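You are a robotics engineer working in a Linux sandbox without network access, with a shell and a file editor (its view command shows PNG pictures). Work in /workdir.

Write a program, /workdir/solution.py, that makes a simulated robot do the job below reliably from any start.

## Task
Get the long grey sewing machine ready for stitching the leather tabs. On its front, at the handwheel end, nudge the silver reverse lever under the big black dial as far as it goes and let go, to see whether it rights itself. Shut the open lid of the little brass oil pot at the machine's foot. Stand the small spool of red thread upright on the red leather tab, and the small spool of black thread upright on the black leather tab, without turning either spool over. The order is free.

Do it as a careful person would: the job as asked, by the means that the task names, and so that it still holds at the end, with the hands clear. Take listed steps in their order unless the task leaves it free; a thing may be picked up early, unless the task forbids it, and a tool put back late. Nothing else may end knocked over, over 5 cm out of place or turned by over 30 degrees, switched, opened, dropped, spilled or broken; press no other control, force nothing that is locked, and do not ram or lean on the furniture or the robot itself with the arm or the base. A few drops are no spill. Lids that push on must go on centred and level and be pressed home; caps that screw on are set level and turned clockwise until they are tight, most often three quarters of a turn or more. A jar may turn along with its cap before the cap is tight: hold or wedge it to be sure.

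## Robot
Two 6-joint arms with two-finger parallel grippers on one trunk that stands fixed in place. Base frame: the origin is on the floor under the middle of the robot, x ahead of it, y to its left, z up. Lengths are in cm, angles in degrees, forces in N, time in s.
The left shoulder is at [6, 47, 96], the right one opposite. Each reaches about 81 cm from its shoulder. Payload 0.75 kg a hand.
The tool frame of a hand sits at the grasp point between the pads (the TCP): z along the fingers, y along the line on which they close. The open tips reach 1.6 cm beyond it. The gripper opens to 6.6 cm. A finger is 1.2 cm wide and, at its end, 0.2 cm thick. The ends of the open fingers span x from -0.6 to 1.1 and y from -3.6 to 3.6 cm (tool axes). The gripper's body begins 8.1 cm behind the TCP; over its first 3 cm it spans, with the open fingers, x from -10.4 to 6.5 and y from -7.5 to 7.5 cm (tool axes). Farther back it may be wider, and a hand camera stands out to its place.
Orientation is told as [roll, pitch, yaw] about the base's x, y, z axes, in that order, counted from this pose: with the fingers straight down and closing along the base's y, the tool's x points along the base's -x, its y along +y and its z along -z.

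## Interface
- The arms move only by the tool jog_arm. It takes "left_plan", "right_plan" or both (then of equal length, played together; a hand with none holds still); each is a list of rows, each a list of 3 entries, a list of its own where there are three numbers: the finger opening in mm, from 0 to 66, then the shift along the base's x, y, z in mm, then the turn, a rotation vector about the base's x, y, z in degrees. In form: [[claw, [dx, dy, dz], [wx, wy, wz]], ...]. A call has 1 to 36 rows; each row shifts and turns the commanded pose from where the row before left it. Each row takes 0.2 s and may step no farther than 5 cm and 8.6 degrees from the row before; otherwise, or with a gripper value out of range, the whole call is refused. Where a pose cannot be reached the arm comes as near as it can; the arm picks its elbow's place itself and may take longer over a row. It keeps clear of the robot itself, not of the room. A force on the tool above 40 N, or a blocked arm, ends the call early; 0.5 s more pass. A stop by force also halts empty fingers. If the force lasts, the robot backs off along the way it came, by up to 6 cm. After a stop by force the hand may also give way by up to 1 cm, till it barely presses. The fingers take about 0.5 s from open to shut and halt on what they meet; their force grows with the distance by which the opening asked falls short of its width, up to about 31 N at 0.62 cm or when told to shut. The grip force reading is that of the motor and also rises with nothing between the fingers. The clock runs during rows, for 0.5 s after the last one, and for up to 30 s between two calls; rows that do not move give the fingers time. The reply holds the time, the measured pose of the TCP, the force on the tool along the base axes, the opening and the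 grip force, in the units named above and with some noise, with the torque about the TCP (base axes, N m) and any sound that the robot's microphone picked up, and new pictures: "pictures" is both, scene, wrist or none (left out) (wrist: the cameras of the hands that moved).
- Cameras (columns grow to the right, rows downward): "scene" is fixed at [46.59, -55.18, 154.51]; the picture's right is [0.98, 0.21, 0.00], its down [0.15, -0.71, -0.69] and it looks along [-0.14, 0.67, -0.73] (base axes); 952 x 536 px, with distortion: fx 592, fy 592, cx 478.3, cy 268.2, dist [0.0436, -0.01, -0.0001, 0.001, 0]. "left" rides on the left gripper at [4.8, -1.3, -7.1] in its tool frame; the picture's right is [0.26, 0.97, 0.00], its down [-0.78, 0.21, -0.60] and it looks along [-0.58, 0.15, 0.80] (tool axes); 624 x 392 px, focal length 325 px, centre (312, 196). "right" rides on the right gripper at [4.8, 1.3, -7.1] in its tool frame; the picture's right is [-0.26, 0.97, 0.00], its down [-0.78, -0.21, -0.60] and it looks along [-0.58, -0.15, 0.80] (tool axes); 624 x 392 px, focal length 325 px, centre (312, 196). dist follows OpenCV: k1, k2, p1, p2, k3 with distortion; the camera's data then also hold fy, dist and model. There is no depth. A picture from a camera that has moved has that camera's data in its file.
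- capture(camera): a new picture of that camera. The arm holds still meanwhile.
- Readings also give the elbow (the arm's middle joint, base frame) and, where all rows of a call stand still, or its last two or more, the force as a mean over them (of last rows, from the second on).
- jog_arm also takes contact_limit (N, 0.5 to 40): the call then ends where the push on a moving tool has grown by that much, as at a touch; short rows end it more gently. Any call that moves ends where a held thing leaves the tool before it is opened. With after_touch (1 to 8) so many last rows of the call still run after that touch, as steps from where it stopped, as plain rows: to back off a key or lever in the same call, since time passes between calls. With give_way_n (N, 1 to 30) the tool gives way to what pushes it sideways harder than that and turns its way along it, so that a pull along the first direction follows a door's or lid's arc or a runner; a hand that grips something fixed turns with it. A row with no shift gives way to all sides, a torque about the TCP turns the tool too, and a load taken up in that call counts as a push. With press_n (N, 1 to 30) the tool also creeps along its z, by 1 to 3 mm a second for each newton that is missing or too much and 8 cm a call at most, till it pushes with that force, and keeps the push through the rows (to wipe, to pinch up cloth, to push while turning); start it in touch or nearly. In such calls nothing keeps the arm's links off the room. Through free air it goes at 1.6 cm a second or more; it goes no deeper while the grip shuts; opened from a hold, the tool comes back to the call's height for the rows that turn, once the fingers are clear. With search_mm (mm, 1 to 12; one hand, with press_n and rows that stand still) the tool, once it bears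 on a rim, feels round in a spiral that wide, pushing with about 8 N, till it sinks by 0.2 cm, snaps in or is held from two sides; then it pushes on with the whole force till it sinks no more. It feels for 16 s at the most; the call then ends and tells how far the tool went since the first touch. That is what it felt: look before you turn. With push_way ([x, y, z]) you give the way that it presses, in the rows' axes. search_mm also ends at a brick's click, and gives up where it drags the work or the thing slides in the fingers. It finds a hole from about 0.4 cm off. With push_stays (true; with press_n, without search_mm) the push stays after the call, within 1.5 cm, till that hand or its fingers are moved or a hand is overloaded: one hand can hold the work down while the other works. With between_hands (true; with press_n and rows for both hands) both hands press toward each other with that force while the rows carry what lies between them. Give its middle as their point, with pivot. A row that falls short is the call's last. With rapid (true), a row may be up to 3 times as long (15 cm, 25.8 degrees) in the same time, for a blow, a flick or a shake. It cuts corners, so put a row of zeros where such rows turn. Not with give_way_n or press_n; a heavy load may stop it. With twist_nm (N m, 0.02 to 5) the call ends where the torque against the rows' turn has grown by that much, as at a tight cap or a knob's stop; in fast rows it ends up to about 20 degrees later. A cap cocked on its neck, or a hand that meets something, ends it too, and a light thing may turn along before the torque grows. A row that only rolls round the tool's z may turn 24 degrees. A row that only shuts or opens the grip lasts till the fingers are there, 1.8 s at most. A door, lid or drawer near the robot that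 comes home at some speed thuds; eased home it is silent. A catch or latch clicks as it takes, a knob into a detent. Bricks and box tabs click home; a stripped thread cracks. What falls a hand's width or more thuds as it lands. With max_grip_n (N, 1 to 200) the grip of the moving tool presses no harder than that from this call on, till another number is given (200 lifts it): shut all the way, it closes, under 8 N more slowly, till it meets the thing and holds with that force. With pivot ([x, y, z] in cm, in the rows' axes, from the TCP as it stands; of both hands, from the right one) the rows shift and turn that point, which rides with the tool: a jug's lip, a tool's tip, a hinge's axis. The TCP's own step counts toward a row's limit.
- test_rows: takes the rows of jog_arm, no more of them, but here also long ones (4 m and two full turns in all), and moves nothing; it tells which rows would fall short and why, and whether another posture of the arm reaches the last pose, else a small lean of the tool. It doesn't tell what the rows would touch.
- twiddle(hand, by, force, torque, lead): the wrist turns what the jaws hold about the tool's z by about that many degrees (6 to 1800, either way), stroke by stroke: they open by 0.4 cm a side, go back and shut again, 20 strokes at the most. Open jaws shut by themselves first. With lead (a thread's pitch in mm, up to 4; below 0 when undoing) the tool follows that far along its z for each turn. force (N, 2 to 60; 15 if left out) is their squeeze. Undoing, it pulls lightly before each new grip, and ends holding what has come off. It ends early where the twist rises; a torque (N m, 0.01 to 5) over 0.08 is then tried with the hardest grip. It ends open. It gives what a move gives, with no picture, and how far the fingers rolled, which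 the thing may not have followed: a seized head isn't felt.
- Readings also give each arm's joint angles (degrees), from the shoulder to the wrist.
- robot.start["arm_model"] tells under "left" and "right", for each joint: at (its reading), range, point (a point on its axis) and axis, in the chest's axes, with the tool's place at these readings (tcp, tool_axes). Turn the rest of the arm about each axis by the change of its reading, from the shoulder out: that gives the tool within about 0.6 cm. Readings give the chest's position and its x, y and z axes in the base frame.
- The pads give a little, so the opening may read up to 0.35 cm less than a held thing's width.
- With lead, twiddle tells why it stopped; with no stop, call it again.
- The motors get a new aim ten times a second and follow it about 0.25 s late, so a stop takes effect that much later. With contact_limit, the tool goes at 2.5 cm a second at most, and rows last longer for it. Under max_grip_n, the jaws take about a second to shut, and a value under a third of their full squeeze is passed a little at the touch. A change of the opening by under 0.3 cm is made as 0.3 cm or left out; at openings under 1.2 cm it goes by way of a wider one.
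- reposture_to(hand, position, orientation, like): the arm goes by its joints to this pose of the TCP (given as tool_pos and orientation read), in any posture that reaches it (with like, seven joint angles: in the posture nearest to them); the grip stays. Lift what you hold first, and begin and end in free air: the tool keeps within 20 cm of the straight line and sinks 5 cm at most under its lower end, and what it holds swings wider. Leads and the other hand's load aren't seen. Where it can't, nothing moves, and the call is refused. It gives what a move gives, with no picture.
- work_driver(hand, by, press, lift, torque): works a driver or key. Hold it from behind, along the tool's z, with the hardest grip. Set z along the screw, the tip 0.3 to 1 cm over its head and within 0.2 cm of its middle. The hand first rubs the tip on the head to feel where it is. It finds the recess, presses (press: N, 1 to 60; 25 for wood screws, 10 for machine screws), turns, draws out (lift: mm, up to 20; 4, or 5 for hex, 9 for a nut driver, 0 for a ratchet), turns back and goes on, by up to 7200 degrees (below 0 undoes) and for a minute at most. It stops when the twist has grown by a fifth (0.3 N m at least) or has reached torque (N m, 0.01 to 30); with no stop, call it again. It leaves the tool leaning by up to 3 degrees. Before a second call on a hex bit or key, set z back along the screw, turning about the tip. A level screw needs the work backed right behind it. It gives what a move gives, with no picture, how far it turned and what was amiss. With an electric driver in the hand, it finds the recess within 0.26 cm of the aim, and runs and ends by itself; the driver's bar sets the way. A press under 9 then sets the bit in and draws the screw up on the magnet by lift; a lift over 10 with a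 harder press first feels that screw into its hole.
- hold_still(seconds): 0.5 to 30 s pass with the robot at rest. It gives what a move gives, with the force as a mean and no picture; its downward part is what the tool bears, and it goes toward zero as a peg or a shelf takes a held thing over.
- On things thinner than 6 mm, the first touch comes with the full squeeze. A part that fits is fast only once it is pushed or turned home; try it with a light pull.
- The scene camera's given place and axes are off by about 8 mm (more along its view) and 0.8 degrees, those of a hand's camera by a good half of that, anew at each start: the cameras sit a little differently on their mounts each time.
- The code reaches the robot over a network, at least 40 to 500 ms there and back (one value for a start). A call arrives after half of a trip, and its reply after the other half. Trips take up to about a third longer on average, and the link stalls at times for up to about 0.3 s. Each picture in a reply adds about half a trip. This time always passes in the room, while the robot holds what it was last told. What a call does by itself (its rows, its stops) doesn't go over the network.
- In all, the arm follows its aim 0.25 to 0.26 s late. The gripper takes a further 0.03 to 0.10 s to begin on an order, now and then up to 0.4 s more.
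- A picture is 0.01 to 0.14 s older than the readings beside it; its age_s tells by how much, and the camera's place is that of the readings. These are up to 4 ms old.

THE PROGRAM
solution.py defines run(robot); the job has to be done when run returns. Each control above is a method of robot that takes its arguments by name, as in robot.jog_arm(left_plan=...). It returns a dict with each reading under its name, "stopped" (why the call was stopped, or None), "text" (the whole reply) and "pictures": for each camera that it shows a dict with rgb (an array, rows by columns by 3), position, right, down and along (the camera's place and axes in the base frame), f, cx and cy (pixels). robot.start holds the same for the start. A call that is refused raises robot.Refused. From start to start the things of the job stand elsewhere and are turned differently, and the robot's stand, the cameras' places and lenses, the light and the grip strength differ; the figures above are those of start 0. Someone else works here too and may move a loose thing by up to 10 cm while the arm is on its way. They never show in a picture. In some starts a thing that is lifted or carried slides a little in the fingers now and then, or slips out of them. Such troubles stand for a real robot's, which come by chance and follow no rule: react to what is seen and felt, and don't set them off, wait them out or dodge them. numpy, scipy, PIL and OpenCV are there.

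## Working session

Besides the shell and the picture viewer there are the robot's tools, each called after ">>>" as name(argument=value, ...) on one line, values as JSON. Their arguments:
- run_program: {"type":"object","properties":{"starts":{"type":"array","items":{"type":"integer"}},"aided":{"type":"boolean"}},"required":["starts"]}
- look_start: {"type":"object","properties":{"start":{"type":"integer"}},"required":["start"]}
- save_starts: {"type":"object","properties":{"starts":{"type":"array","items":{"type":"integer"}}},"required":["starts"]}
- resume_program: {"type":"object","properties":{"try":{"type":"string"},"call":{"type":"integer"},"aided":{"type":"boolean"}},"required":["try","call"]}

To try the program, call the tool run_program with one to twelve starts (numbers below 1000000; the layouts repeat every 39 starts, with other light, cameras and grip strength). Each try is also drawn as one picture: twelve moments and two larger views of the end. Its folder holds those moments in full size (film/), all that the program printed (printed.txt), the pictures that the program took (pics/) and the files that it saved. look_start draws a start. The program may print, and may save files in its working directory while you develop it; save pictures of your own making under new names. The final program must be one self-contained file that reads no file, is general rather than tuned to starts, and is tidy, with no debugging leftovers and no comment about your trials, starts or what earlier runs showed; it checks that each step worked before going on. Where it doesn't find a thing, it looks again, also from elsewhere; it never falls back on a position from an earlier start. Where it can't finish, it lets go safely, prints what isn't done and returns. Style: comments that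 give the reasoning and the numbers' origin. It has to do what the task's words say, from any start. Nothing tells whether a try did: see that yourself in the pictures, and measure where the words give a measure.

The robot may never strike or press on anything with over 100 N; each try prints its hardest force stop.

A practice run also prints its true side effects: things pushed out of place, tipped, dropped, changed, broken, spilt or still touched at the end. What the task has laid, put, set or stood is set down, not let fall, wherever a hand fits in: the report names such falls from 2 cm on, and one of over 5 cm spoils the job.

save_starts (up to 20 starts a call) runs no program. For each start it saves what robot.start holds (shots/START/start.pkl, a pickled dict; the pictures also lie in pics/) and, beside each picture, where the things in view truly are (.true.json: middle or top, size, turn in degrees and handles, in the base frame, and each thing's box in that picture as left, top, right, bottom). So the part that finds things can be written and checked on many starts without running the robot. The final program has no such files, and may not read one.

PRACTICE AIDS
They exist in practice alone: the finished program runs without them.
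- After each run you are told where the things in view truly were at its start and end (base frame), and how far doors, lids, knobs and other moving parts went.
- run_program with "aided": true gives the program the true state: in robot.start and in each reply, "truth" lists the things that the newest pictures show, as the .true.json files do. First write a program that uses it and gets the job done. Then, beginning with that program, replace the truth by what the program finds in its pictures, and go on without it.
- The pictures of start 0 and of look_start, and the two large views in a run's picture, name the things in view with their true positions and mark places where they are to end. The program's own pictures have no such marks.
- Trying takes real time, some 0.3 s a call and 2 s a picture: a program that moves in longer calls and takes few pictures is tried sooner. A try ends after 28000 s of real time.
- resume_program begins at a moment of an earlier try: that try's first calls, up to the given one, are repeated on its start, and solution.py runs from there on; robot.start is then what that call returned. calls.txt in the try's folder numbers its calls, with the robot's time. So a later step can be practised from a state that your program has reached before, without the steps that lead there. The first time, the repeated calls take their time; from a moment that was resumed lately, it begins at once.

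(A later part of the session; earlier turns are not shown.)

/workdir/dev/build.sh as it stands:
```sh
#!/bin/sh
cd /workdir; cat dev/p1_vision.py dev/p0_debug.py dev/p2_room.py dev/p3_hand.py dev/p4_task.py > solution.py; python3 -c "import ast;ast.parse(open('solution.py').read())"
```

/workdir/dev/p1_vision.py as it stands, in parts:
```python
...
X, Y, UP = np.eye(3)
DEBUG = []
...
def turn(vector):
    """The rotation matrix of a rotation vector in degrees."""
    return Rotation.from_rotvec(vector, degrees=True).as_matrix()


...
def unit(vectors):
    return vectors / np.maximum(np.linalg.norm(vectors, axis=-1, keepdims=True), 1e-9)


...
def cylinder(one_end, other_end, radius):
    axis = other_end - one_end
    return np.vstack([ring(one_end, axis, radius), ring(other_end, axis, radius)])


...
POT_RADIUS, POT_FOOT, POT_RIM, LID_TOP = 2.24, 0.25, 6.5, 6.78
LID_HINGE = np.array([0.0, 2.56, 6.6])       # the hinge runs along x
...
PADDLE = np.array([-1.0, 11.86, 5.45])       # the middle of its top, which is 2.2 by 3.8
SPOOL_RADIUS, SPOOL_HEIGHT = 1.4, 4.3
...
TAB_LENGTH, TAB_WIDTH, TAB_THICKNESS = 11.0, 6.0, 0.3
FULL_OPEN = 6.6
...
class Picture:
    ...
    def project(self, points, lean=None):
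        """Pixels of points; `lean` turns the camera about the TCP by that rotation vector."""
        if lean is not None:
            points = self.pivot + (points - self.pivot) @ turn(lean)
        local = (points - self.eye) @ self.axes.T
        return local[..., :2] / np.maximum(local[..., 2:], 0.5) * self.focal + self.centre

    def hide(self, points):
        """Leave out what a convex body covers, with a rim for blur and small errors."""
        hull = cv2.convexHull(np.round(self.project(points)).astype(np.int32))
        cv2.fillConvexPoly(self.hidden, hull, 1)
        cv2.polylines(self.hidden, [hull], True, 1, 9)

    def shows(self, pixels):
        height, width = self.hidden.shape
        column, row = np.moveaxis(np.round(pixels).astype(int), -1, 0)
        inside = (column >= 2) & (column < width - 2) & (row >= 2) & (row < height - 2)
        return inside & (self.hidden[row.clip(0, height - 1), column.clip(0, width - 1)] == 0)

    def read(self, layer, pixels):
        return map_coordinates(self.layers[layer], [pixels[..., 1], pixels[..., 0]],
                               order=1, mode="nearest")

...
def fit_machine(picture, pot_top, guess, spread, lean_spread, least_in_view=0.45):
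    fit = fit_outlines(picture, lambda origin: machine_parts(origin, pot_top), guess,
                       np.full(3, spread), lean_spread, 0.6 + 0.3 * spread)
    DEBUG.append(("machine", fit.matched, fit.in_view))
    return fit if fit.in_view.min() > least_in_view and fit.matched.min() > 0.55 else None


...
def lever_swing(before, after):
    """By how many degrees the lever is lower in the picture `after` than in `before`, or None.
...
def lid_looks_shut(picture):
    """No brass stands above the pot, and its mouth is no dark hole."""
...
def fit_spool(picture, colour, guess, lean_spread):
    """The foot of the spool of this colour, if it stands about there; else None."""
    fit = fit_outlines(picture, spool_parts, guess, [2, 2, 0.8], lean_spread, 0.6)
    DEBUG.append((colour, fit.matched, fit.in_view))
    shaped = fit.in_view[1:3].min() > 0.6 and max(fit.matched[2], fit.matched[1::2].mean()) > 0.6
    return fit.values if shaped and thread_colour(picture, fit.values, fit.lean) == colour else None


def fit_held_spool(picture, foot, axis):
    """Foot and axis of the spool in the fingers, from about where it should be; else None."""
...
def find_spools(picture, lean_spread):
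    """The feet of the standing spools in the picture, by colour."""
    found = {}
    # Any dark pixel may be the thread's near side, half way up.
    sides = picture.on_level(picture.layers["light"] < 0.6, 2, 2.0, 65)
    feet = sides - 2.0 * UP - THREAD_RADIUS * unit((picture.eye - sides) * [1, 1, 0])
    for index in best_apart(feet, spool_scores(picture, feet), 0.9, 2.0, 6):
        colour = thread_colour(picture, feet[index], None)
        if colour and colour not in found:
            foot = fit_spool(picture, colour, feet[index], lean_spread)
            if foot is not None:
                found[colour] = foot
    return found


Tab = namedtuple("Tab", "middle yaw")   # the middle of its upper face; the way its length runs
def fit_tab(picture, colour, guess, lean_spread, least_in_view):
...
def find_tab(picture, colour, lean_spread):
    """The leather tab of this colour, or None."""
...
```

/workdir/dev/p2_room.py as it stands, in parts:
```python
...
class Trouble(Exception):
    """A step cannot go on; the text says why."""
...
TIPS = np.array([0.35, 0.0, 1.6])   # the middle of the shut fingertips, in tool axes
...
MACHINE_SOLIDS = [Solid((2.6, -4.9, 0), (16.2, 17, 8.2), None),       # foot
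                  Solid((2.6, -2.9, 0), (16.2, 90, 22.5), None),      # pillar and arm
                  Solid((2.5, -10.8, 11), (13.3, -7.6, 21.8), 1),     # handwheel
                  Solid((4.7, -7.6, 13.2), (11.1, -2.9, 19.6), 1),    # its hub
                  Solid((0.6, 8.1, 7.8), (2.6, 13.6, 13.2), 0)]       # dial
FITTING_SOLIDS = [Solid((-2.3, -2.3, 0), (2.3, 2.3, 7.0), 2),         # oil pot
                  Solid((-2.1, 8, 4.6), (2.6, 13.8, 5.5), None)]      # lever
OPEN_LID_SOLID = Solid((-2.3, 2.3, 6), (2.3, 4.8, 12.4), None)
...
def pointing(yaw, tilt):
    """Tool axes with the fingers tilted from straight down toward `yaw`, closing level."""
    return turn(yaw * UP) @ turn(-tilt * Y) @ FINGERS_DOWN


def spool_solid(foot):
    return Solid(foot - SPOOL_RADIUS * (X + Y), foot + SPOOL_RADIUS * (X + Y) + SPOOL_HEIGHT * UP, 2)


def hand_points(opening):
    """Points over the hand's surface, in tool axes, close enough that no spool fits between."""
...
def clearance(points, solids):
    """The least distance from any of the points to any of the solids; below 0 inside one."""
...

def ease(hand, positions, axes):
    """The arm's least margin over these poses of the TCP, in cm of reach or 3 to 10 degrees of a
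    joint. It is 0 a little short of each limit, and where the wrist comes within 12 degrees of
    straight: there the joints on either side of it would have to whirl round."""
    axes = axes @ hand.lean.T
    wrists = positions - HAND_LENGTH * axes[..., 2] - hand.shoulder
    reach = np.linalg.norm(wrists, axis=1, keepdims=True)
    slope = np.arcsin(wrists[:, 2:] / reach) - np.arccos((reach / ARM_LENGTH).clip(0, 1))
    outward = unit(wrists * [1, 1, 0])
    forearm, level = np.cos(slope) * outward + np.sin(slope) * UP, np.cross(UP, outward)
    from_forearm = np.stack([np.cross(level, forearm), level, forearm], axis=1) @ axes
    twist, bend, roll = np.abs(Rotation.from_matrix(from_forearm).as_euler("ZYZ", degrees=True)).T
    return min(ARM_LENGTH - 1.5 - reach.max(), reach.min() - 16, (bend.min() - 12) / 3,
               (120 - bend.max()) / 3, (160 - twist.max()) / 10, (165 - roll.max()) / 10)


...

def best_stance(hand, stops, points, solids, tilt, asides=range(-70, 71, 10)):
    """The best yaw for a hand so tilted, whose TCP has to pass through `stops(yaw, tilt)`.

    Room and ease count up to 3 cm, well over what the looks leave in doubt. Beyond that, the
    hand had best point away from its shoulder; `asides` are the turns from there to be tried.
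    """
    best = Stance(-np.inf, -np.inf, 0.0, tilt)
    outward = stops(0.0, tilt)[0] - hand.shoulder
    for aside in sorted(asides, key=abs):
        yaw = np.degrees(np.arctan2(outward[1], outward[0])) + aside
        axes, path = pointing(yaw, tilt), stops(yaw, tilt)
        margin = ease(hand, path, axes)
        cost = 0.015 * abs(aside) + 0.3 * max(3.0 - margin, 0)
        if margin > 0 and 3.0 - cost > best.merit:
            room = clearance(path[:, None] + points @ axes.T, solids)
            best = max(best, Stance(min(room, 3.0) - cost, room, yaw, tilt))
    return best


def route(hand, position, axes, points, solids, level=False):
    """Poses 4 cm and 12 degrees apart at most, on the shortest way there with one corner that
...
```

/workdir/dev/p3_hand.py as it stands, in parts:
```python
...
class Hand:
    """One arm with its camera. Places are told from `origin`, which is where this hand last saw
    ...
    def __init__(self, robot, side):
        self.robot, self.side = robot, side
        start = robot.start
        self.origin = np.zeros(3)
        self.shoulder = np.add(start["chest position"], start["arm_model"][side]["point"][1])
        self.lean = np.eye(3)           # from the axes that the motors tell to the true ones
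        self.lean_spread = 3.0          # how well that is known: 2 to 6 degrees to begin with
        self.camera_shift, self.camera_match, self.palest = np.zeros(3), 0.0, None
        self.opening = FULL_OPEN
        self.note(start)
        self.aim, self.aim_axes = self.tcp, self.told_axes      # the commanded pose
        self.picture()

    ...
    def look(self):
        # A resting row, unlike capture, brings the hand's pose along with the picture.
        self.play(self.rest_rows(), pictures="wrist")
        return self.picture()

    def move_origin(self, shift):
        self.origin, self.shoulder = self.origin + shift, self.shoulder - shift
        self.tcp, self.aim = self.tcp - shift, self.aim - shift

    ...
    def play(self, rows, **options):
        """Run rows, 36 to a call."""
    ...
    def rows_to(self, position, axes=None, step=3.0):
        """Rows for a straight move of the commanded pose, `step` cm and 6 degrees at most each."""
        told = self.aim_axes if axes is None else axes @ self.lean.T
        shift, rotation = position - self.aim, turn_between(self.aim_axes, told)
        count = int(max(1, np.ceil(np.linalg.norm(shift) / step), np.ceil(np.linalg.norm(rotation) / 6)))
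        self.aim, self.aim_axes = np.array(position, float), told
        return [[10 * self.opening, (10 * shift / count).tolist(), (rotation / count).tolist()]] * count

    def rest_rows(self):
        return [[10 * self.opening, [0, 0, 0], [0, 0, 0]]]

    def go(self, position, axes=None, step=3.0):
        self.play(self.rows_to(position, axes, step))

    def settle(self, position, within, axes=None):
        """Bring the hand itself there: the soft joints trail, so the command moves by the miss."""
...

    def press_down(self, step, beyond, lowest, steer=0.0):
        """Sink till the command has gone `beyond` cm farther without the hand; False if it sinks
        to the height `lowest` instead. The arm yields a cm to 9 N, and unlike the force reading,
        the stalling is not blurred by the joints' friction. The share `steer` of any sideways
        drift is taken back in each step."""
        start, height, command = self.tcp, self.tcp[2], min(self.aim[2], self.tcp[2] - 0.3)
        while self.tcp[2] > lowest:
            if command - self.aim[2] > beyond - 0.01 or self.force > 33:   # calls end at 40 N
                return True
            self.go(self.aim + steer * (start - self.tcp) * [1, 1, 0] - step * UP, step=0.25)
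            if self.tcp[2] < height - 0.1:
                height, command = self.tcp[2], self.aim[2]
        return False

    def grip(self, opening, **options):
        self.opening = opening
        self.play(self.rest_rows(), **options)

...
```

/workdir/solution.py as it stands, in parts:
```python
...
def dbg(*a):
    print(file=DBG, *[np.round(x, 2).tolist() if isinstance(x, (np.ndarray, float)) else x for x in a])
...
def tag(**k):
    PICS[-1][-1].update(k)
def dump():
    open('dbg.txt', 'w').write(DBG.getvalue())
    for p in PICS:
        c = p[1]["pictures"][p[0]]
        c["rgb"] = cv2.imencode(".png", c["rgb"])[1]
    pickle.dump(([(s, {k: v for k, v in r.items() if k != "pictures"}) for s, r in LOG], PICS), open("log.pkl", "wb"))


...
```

View /workdir/view/z.png

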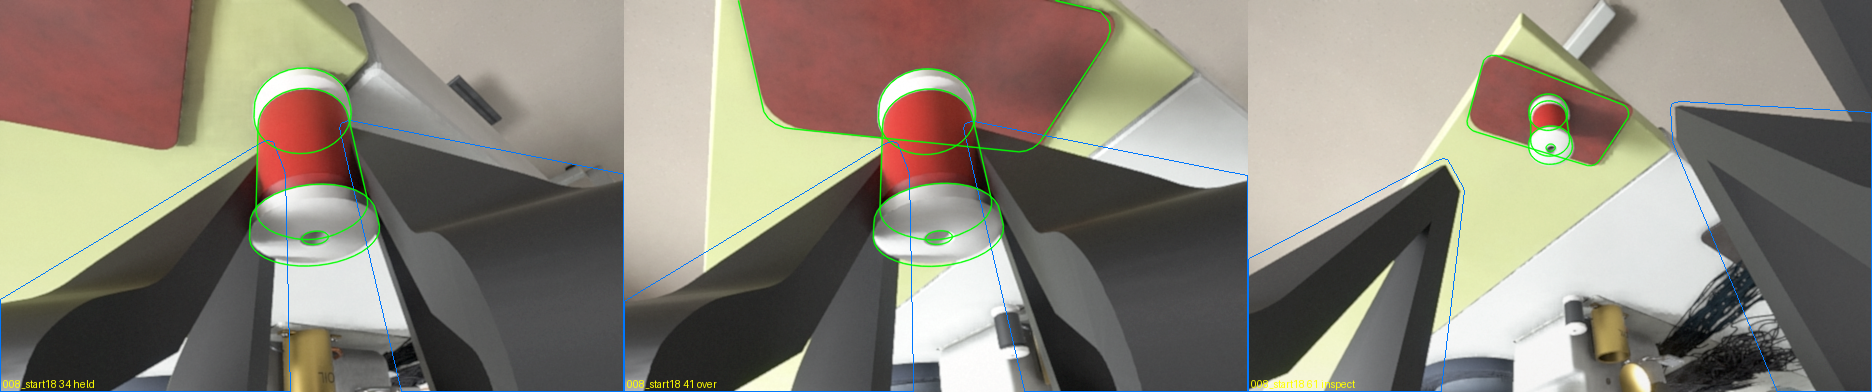

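```bash
cd /workdir; python3 - <<'E'
s=open('dev/p3_hand.py').read()
a=s.index("    def press_down");b=s.index("    def grip(")
s=s[:a]+'''    def press_down(self, step, beyond, lowest, share=0.2):
        """Sink by steps till the command has gone `beyond` cm with the hand following by less than
        that share of each; False if it sinks to the height `lowest` instead. The arm yields a cm
        to 9 N, and unlike the force reading, the stalling is not blurred by the joints' friction."""
        start, free = self.tcp, min(self.aim[2], self.tcp[2] - 0.3)
        drift = np.zeros(3)
        while self.tcp[2] > lowest:
            if free - self.aim[2] > beyond - 0.01 or self.force > 33:   # calls end at 40 N
                return True
            height = self.tcp[2]
            self.go(self.aim - step * UP - drift / 2, step=0.25)
            drift = np.zeros(3)
            if height - self.tcp[2] > share * step:
                free, drift = self.aim[2], (self.tcp - start) * [1, 1, 0]
        return False

    def grip(self, opening, **options):
        self.opening = opening
        self.play(self.rest_rows(), **options)
'''
s=s.replace('''        self.lean = np.eye(3)  ''','''        # Turns from straight out of the shoulder toward facing the machine squarely.
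        self.squarer = np.arange(20, 70, 10) * np.sign(self.shoulder[1])
        self.lean = np.eye(3)  ''')
open('dev/p3_hand.py','w').write(s)

s=open('dev/p1_vision.py').read()
s=s.replace("2, 2.0, 65)","2, 2.0, 45)")
open('dev/p1_vision.py','w').write(s)
s=open('dev/p2_room.py').read()
s=s.replace("tilt, asides=range(-70, 71, 10)):","tilt, asides):")
s=s.replace('''def ease(hand''','''def in_plain_view(picture, foot, solids):
    """Whether a spool standing there would be near, whole in the picture and behind nothing."""
    outline = cylinder(foot, foot + SPOOL_HEIGHT * UP, SPOOL_RADIUS + 0.5)
    return (np.linalg.norm(foot - picture.eye) < 35 and picture.shows(picture.project(outline)).all()
            and clearance(np.linspace(picture.eye, foot + UP, 30), solids) > SPOOL_RADIUS)


def ease(hand''')
open('dev/p2_room.py','w').write(s)
E
cat > dev/p4_task.py <<'E'


# ---------------------------------------------------------------------------------------------
# The job
# ---------------------------------------------------------------------------------------------

COLOURS = ("red", "black")
GRIP_HEIGHT = 3.0     # on the spool's axis: above its centre of mass, the tips well off the table
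CARRY_HEIGHT = 2.2    # of the spool's foot: over tabs and bed plate, yet a slip does little harm
GRIP_FORCE = 15.0
PUSH_TILT = 48        # for lever and lid: steeper, the hand's housing nears the machine's front

# Views for finding the machine, over the robot's own deck: the TCP, the yaw and the tilt.
MACHINE_VIEWS = [((30, 26, 110), -25, 22), ((30, 16, 110), -5, 22), ((28, 8, 112), -15, 15),
                 ((28, 34, 112), -15, 28), ((26, 20, 112), -45, 15), ((28, 40, 112), 10, 22)]
# Points to look at, spread over the free table at the handwheel end, the nearer ones first.
TABLE_POINTS = [(-8, -12), (-19, -3), (-12, -25), (1, -20), (-7, 0), (-18, -14), (0, -33),
                (-15, -36), (11, -22), (-14, 10), (10, -34), (3, -12)]

Plan = namedtuple("Plan", "merit colour hand pick put")


def way_in(yaw, tilt):
    """The direction in which a hand closes in on a spool. It is a little flatter than the
    fingers, which keeps the whole spool in the camera's view."""
    return pointing(yaw, tilt + 15)[:, 2]


def stops_at(foot):
    """Where the TCP comes by in taking or leaving a spool that stands on `foot`."""
    grip = foot + GRIP_HEIGHT * UP
    return lambda yaw, tilt: np.vstack([grip - np.outer([0, 2.5, 5.5, 11], way_in(yaw, tilt)),
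                                        grip + (CARRY_HEIGHT + 0.8) * UP])


class Job:
    def __init__(self, robot):
        self.left, self.right = Hand(robot, "left"), Hand(robot, "right")
        self.machine_found = self.lid_shut = False
        self.spools, self.tabs = {}, {}     # by colour, as last seen
        self.leads = []                     # places where one of them went missing
        self.standing = set()               # the colours whose spools were seen on their tabs
        self.tried = []                     # colour, side and tilt of each attempt at a spool

    # ----- Getting about -----

    def solids(self, but=None):
        if not self.machine_found:
            return []
        spools = [spool_solid(foot) for colour, foot in self.spools.items() if colour != but]
        return MACHINE_SOLIDS + FITTING_SOLIDS + spools + ([] if self.lid_shut else [OPEN_LID_SOLID])

    def follow_route(self, hand, position, axes):
        poses = route(hand, position, axes, hand_points(hand.opening), self.solids())
        hand.play([row for pose in poses for row in hand.rows_to(*pose, step=4.0)])

    def park(self, hand):
        """Over the robot's own deck, in front of the shoulder: clear of table and other arm."""
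        position = hand.shoulder + [24, 0, 16]
        if np.linalg.norm(hand.aim - position) > 3:
            self.follow_route(hand, position, pointing(0, 0))

    def travel(self, hand, position, axes):
        self.park(self.left if hand is self.right else self.right)
        self.follow_route(hand, position, axes)

    def look_at(self, hands, point, distance, tilts, asides=range(-70, 71, 10)):
        """Bring a camera to that distance, with the point between the fingertips in its picture.
        The first of the hands and tilts that has room and ease is taken. Gives hand and picture."""
        for hand, tilt in itertools.product(hands, tilts):
            ahead = hand.eye + distance * unit(TIPS - hand.eye)
            stance = best_stance(hand, lambda *angles: (point - pointing(*angles) @ ahead)[None],
                                 hand_points(FULL_OPEN), self.solids(), tilt, asides)
            if stance.room > 2.0:
                axes = pointing(stance.yaw, tilt)
                dbg("look_at", hand.side, np.array(point), distance, np.round(stance, 1))
                self.travel(hand, point - axes @ ahead, axes)
                return hand, hand.look()
        raise Trouble("no hand can look there")

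    def back_off(self, hand):
        """Leave what is between or under the fingers, by the steepest way that has room and ease."""
        # Friction holds a rising arm 1.5 below its command, so the command rises by that first.
        start, points = hand.tcp + 1.5 * UP, hand_points(hand.width) @ hand.axes.T

        def merit(slant):
            path = start + np.outer([2, 4, 6, 8], turn(-slant * hand.axes[:, 1]) @ UP)
            room = clearance(path[:, None] + points, self.solids())
            return min(room, 1.8) + min(ease(hand, path, hand.axes), 0) - 0.005 * slant

        way = turn(-max(range(0, 76, 15), key=merit) * hand.axes[:, 1]) @ UP
        dbg("back_off", way)
        hand.play(hand.rows_to(start, step=0.8) + hand.rows_to(start + 8 * way, step=1.5))

    def let_go(self, hand, lowest):
        """Lower what the hand holds till it rests, take the arm's push off it again, and open."""
        # A spool gives a little in the fingers, so half a step already counts as stalling.
        stalled = hand.press_down(0.35, 0.7, lowest, share=0.5)
        dbg("down", hand.tcp, lowest, stalled)
        hand.go(hand.aim + 0.7 * UP)
        hand.grip(FULL_OPEN)

    def recover(self, hand):
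        """After trouble: set down what is held, and bring the hand up and open."""
        if hand.holds:
            self.let_go(hand, lowest=1.8)
        elif hand.opening == 0 and hand.width > 0.3:   # a rim is pinched: just release it
            hand.grip(min(hand.width + 1.0, FULL_OPEN))
        if hand.opening < FULL_OPEN or self.machine_found and hand.tcp[2] < 10:
            self.back_off(hand)
            hand.grip(FULL_OPEN)

    def persist(self, step, tries):
        """Try a step till it ends without trouble. Tells whether it did."""
        for _ in range(tries):
            try:
                step()
                return True
            except Trouble as trouble:
                dbg("TROUBLE", trouble)
                print(f"Trouble: {trouble}.")
            for hand in (self.left, self.right):
                try:
                    self.recover(hand)
                except Trouble as trouble:
                    print(f"Trouble in backing off: {trouble}.")
        return False

    # ----- The machine -----

    @property
    def pot_top(self):
        return LID_TOP if self.lid_shut else POT_RIM

    def learn(self, hand, fit):
        """Tell places from the machine as this fit has it. Gives the picture anew, in those terms."""
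        hand.learn(fit)
        self.spools = {colour: foot - fit.values for colour, foot in self.spools.items()}
        self.tabs = {colour: Tab(tab.middle - fit.values, tab.yaw) for colour, tab in self.tabs.items()}
        return hand.picture()

    def find_machine(self):
        hand = self.left
        for position, yaw, tilt in MACHINE_VIEWS:
            self.travel(hand, np.array(position, float), pointing(yaw, tilt))
            fit = find_machine(hand.look(), POT_RIM, hand.lean_spread)
            tag(kind="findmachine", fit=fit and tuple(fit))
            if fit:
                hand.learn(fit)
                self.right.move_origin(hand.origin)
                self.machine_found = True
                return
        raise Trouble("the oil pot and the dial were not found")

    def sight_machine(self, hand, distance, tilt):
        """Look at pot and dial from the front; if they don't show well, from elsewhere."""
        for point in ([0, 8, 9.5], [0, 10, 8], [0, 6, 8]):
            _, picture = self.look_at([hand], point, distance, [tilt, tilt - 10], hand.squarer)
            fit = fit_machine(picture, self.pot_top, np.zeros(3), 2.0, hand.lean_spread + 0.5) \
                or find_machine(picture, self.pot_top, hand.lean_spread)
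            tag(kind="sight", fit=fit and tuple(fit), top=self.pot_top)
            if fit:
                return self.learn(hand, fit)
            distance += 3
        raise Trouble("the oil pot and the dial were lost from sight")

    def pushing_axes(self, tips):
        """The left hand's axes for bringing its shut fingertips to these places on the machine."""
        points = hand_points(0)
        stance = best_stance(self.left, lambda *angles: tips - pointing(*angles) @ TIPS,
                             points[points[:, 2] < -2], MACHINE_SOLIDS, PUSH_TILT, self.left.squarer)
        dbg("stance", np.round(stance, 1))
        if stance.room < 0.5:
            raise Trouble("the left hand has no room to push")
        return pointing(stance.yaw, stance.tilt)

    def view_lever(self, position, axes):
        """A picture from right above the paddle. The pot barely shows, so the fit gets little play."""
        hand = self.left
        hand.go(position, axes, step=1.5)
        picture = hand.look()
        fit = fit_machine(picture, self.pot_top, np.zeros(3), 0.7, 0.7, least_in_view=0.1)
        tag(kind="lever", fit=fit and tuple(fit), top=self.pot_top)
        return self.learn(hand, fit) if fit else picture

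    def try_lever(self):
        hand = self.left
        # The slanting fingertips touch with their lower edge, 0.35 under their middle.
        spot = PADDLE + 0.35 * UP
        for distance in (26, 20):
            self.sight_machine(hand, distance, PUSH_TILT)
        axes = self.pushing_axes(spot + np.outer([-2.3, 2.5], UP))
        above = spot + [-1, 0, 2.5] - axes @ TIPS
        before = self.view_lever(above, axes)
        hand.grip(0)
        touch = spot - hand.axes @ TIPS
        hand.settle(touch + 0.9 * UP, 0.3)
        dbg("tips", hand.tips)
        # The paddle sinks by 2.2. A hand that stalls in the first half of that has met a stiff
        # spring and presses on; one that sinks by half as much again has slipped off.
        stalled = hand.press_down(0.5, 1.0, touch[2] - 3.3)
        if stalled and hand.tcp[2] > touch[2] - 1.3:
            stalled = hand.press_down(0.5, 2.0, touch[2] - 3.3)
        dbg("tips", hand.tips, stalled, hand.force)
        if not stalled or hand.tcp[2] > touch[2] - 1.3:
            raise Trouble("the lever was not felt to reach its stop")
        hand.go(above + 1.5 * UP, step=0.7)
        hand.grip(FULL_OPEN)
        swing = lever_swing(before, self.view_lever(hand.aim + above - hand.tcp, axes))
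        dbg("swing", swing, DEBUG[-1][1].max())
        print("The reverse lever went to its stop and was let go;",
              "the picture does not tell whether it righted itself." if swing is None else
              "it righted itself." if swing < 7 else f"it stayed {swing} degrees down.")

    def shut_lid(self):
        hand = self.left
        # The lid reaches 5.9 from its hinge; the fingertips push it at 4, a little on the near side.
        angles = np.radians([120, 100, 85, 70, 55, 40, 30])
        arc = LID_HINGE + np.c_[np.full(len(angles), -0.4), -4 * np.cos(angles), 4 * np.sin(angles)]
        behind = np.array([-0.4, 6.3, 10.3])   # in the gap between the open lid and the dial
        picture = self.sight_machine(hand, 20, PUSH_TILT)
        dbg("open lid looks shut", lid_looks_shut(picture), np.round(DEBUG[-1][1:], 2))
        axes = self.pushing_axes(np.vstack([behind, arc, arc[-1] - 1.5 * UP]))
        hand.grip(0)
        hand.go(behind + [-3.5, 0, 1] - axes @ TIPS, axes, step=1.5)
        tips = hand.axes @ TIPS
        hand.settle(behind - tips, 0.35)
        dbg("tips", hand.tips)
        lag = (hand.aim - hand.tcp) * X - 0.3 * Y
        hand.play([row for point in arc for row in hand.rows_to(point - tips + lag, step=0.5)])
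        hand.press_down(0.5, 1.0, LID_TOP - 0.8 - tips[2])
        if hand.tips[2] > LID_TOP + 1.0:   # a stiff hinge
            hand.press_down(0.5, 2.0, LID_TOP - 0.8 - tips[2])
        dbg("tips", hand.tips, hand.force)
        self.lid_shut = True               # for now: it is out of the way, and the pot is taller
        self.back_off(hand)
        hand.grip(FULL_OPEN)
        self.lid_shut = lid_looks_shut(self.sight_machine(hand, 26, 35))
        tag(kind="lid")
        dbg("lid looks shut", self.lid_shut, np.round(DEBUG[-1][1:], 2))
        if not self.lid_shut:
            raise Trouble("the lid does not look shut")
        print("The oil pot is shut.")

    # ----- Keeping track of spools and tabs -----

    def survey(self):
        """Look over the table till both spools and both tabs are known, or there is no more of it."""
        points, self.leads = self.leads + TABLE_POINTS, []
        for point in points:
            if len(self.spools) == len(self.tabs) == 2:
                return
            try:
                hand, picture = self.look_at([self.right, self.left], np.r_[point, 3], 32, [10, 25])
            except Trouble:
                continue
            spools = find_spools(picture, hand.lean_spread)
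            tabs = {colour: find_tab(picture, colour, hand.lean_spread) for colour in COLOURS if colour not in self.tabs}
            self.spools = {**spools, **self.spools}
            self.tabs.update({colour: tab for colour, tab in tabs.items() if tab})
            dbg("search", {c: np.round(f, 1).tolist() for c, f in spools.items()}, {c: np.round([*t.middle, t.yaw], 1).tolist() for c, t in self.tabs.items()})
            tag(kind="search", spools=spools, tabs={c: tuple(t) for c, t in self.tabs.items()})

    def lose_spool(self, colour):
        self.leads.append(self.spools.pop(colour)[:2])
        self.standing.discard(colour)
        raise Trouble(f"the {colour} spool is not where it was")

    def sight_spool(self, picture, colour, leeway):
        """Place a spool anew by this picture. It is trouble if it is not within `leeway` of where it
        was, or if the other one's place shows empty: that one may now stand in the hand's way."""
        before = self.spools[colour]
        foot = fit_spool(picture, colour, before, 0.7)
        if foot is None:
            foot = find_spools(picture, 1.0).get(colour)
        tag(kind="spool", colour=colour, before=before, foot=foot)
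        dbg("spool", colour, before, foot)
        if foot is None or np.linalg.norm(foot - before) > leeway:
            self.lose_spool(colour)
        self.spools[colour] = foot
        for other, place in self.spools.items():
            if other != colour and in_plain_view(picture, place, self.solids(but=other)):
                seen = find_spools(picture, 1.0).get(other)
                dbg("other", other, place, seen)
                if seen is None or np.linalg.norm(seen - place) > 3.5:
                    self.lose_spool(other)

    def inspect(self, colour):
        """Take a close look at a tab. Tells whether its spool stands on it with its whole foot."""
        before = self.tabs[colour]
        _, picture = self.look_at([self.right, self.left], before.middle + 3 * UP, 22, [10, 25, 40])
        tab = fit_tab(picture, colour, before, 1.0, 0.6) or find_tab(picture, colour, 1.0)
        tag(kind="tab", colour=colour, before=tuple(before), tab=tab and tuple(tab))
        dbg("tab", colour, np.r_[before], tab and np.r_[tab])
        if not tab:
            self.leads.append(self.tabs.pop(colour).middle[:2])
            raise Trouble(f"the {colour} tab is not where it was")
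        self.tabs[colour] = tab
        if np.linalg.norm(self.spools[colour] - tab.middle) > TAB_LENGTH / 2:
            return False
        self.sight_spool(picture, colour, TAB_LENGTH / 2)
        tag(kind="inspect")
        along, across, _ = np.abs((self.spools[colour] - tab.middle) @ turn(tab.yaw * UP))
        dbg("INSPECT", colour, (self.spools[colour] - tab.middle) @ turn(tab.yaw * UP))
        rim = SPOOL_RADIUS + 0.3   # 0.3 for what the picture leaves in doubt
        return along + rim < TAB_LENGTH / 2 and across + rim < TAB_WIDTH / 2

    # ----- Moving a spool -----

    def plan(self, colour):
        """The best hand and stances. The tilt stays the same, so the spool stays upright, and both
        stances turn to the same side, so the wrist need not pass through straight between them."""
        plans, points, solids = [], hand_points(FULL_OPEN), self.solids(but=colour)
        for hand, tilt, side in itertools.product((self.right, self.left), range(10, 56, 5), (1, -1)):
            pick, put = (best_stance(hand, stops_at(foot), points, solids, tilt, side * np.arange(0, 71, 5))
                         for foot in (self.spools[colour], self.tabs[colour].middle))
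            # 20 degrees show the spool well; from 50 on the camera comes near the table. The right
            # hand has done the looking. What has been tried before is not tried again so readily.
            cost = 0.02 * abs(tilt - 20) + 0.1 * max(tilt - 50, 0) + (hand is self.left)
            cost += 0.2 * self.tried.count((colour, hand.side, tilt))
            plans.append(Plan(min(pick.merit, put.merit) - cost, colour, hand, pick, put))
        return max(plans, key=lambda plan: plan.merit)

    def check_plan(self, plan):
        """Where room is short, plan anew from one picture of both the spool and the machine."""
        if plan.pick.room < 3.0:
            hand, picture = self.look_at([plan.hand], self.spools[plan.colour] + [0, 2, 3], 24, [25, 35, 45])
            fit = fit_machine(picture, self.pot_top, np.zeros(3), 1.5, hand.lean_spread)
            tag(fit=fit and tuple(fit), top=self.pot_top)
            self.sight_spool(self.learn(hand, fit) if fit else picture, plan.colour, 3.0)
            plan = self.plan(plan.colour)
        dbg("PLAN", plan.colour, plan.hand.side, np.round(plan.pick, 1), np.round(plan.put, 1))
        self.tried.append((plan.colour, plan.hand.side, plan.pick.tilt))
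        if min(plan.pick.room, plan.put.room) < -0.5:   # the boxes are that much larger than the hand
            raise Trouble(f"no hand gets at the {plan.colour} spool")
        return plan

    def take(self, plan):
        """Close in with a look at each stage, and grip. Gives the spool's foot and axis in tool axes."""
        hand, colour = plan.hand, plan.colour
        way = way_in(plan.pick.yaw, plan.pick.tilt)

        def grip():
            return self.spools[colour] + GRIP_HEIGHT * UP

        self.travel(hand, grip() - 11 * way, pointing(plan.pick.yaw, plan.pick.tilt))
        self.sight_spool(hand.look(), colour, 3.0)
        hand.go(grip() - 5.5 * way, step=1.5)
        self.sight_spool(hand.look(), colour, 1.5)
        for _ in range(3):
            hand.settle(grip(), 0.3)
            self.sight_spool(hand.look(), colour, 1.5)
            dbg("miss", (grip() - hand.tcp) @ hand.axes)
            if np.linalg.norm(grip() - hand.tcp) < 0.4:
                break
        hand.grip(0, max_grip_n=GRIP_FORCE)
        self.check_hold(hand, colour)
        return self.sight_held(hand, hand.look(), hand.axes.T @ (self.spools[colour] - hand.tcp), hand.axes[2])

    def check_hold(self, hand, colour):
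        if not hand.holds:
            raise Trouble(f"the {colour} spool is not in the fingers")

    def sight_held(self, hand, picture, foot, axis):
        """How the spool sits in the fingers now, or, failing that, how it sat; in tool axes."""
        seen = fit_held_spool(picture, hand.tcp + hand.axes @ foot, hand.axes @ axis)
        tag(kind="held", foot=seen and seen[0], axis=seen and seen[1])
        dbg("held", foot, seen and hand.axes.T @ (seen[0] - hand.tcp), seen and np.degrees(seen[1][:2]), DEBUG[-1][1])
        return (hand.axes.T @ (seen[0] - hand.tcp), hand.axes.T @ seen[1]) if seen else (foot, axis)

    def carry(self, plan, foot, axis):
        """Bring the held spool over its tab, low and slowly. Gives where the TCP has to set it down."""
        hand, colour = plan.hand, plan.colour
        axes = pointing(plan.put.yaw, plan.put.tilt)
        height = hand.tcp[2] + CARRY_HEIGHT
        hand.settle(np.r_[hand.tcp[:2], height], 0.7)
        self.check_hold(hand, colour)
        spool = foot + cylinder(0 * axis, SPOOL_HEIGHT * axis, SPOOL_RADIUS)
        over = np.r_[(self.tabs[colour].middle - axes @ foot)[:2], height]
        points = np.vstack([hand_points(hand.width), spool])
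        for position, turned in route(hand, over, axes, points, self.solids(but=colour), level=True):
            hand.go(np.r_[position[:2], hand.aim[2] + 0.7 * (height - hand.tcp[2])], turned, step=1.5)
            self.check_hold(hand, colour)
        picture = hand.look()
        foot, axis = self.sight_held(hand, picture, foot, axis)
        picture.hide(hand.tcp + (foot + cylinder(0 * axis, SPOOL_HEIGHT * axis, SPOOL_RADIUS)) @ hand.axes.T)
        tab = fit_tab(picture, colour, self.tabs[colour], 1.0, 0.25)
        tag(kind="over", colour=colour, before=tuple(self.tabs[colour]), tab=tab and tuple(tab))
        dbg("tab", np.r_[self.tabs[colour]], tab and np.r_[tab])
        if tab:
            self.tabs[colour] = tab
        return self.tabs[colour].middle - hand.axes @ foot

    def move_spool(self, plan):
        hand = plan.hand
        foot, axis = self.take(plan)
        try:
            rest = self.carry(plan, foot, axis)
            hand.settle(rest + 1.0 * UP, 0.4)
            self.let_go(hand, rest[2] - 1.5)
            dbg("rest", hand.tcp - rest)
        finally:
            # Whether set down or slipped, the spool is now about under the fingers.
            self.spools[plan.colour] = (hand.tcp + hand.axes @ foot) * [1, 1, 0]
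            if hand.opening == 0: hand.look(); tag(kind="trouble")  # DEBUG
        self.back_off(hand)

    def stand_spools(self):
        self.sight_machine(self.right, 29, 35)
        for _ in range(8):
            self.survey()
            known = set(self.spools) & set(self.tabs)
            plans = [self.plan(colour) for colour in COLOURS if colour in known - self.standing]
            if not plans:
                raise Trouble("a spool or a tab was not found")
            colour = max(plans, key=lambda plan: plan.merit).colour
            if self.inspect(colour):
                self.standing.add(colour)
            else:
                # Both spools get a look after this: the other may be knocked or moved meanwhile.
                self.standing.clear()
                self.move_spool(self.check_plan(self.plan(colour)))
            if len(self.standing) == 2:
                print("Both spools stand on their tabs.")
                return
        raise Trouble("the spools do not stay on their tabs")

    def stand_clear(self):
        for hand in (self.right, self.left):
            self.park(hand)


def run(robot):
    try:
        job = Job(robot)
        found = job.persist(job.find_machine, 2)
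        steps = [("the reverse lever was not tried to its stop", job.try_lever, 3),
                 ("the oil pot is not shut", job.shut_lid, 3),
                 ("the spools do not both stand on their tabs", job.stand_spools, 8)]
        undone = [what for what, step, tries in steps if not (found and job.persist(step, tries))]
        if not job.persist(job.stand_clear, 2):
            undone.append("the hands are not clear")
        print("Not done: " + "; ".join(undone) + "." if undone else "The machine is ready.")
    finally:
        dump()
E
sh dev/build.sh; python3 - <<'E'
import numpy as np
exec(open('/workdir/solution.py').read())
ax=pointing(0,40);print(turn(-30*ax[:,1])@UP)
E
```

```text
[-0.5        0.         0.8660254]
```

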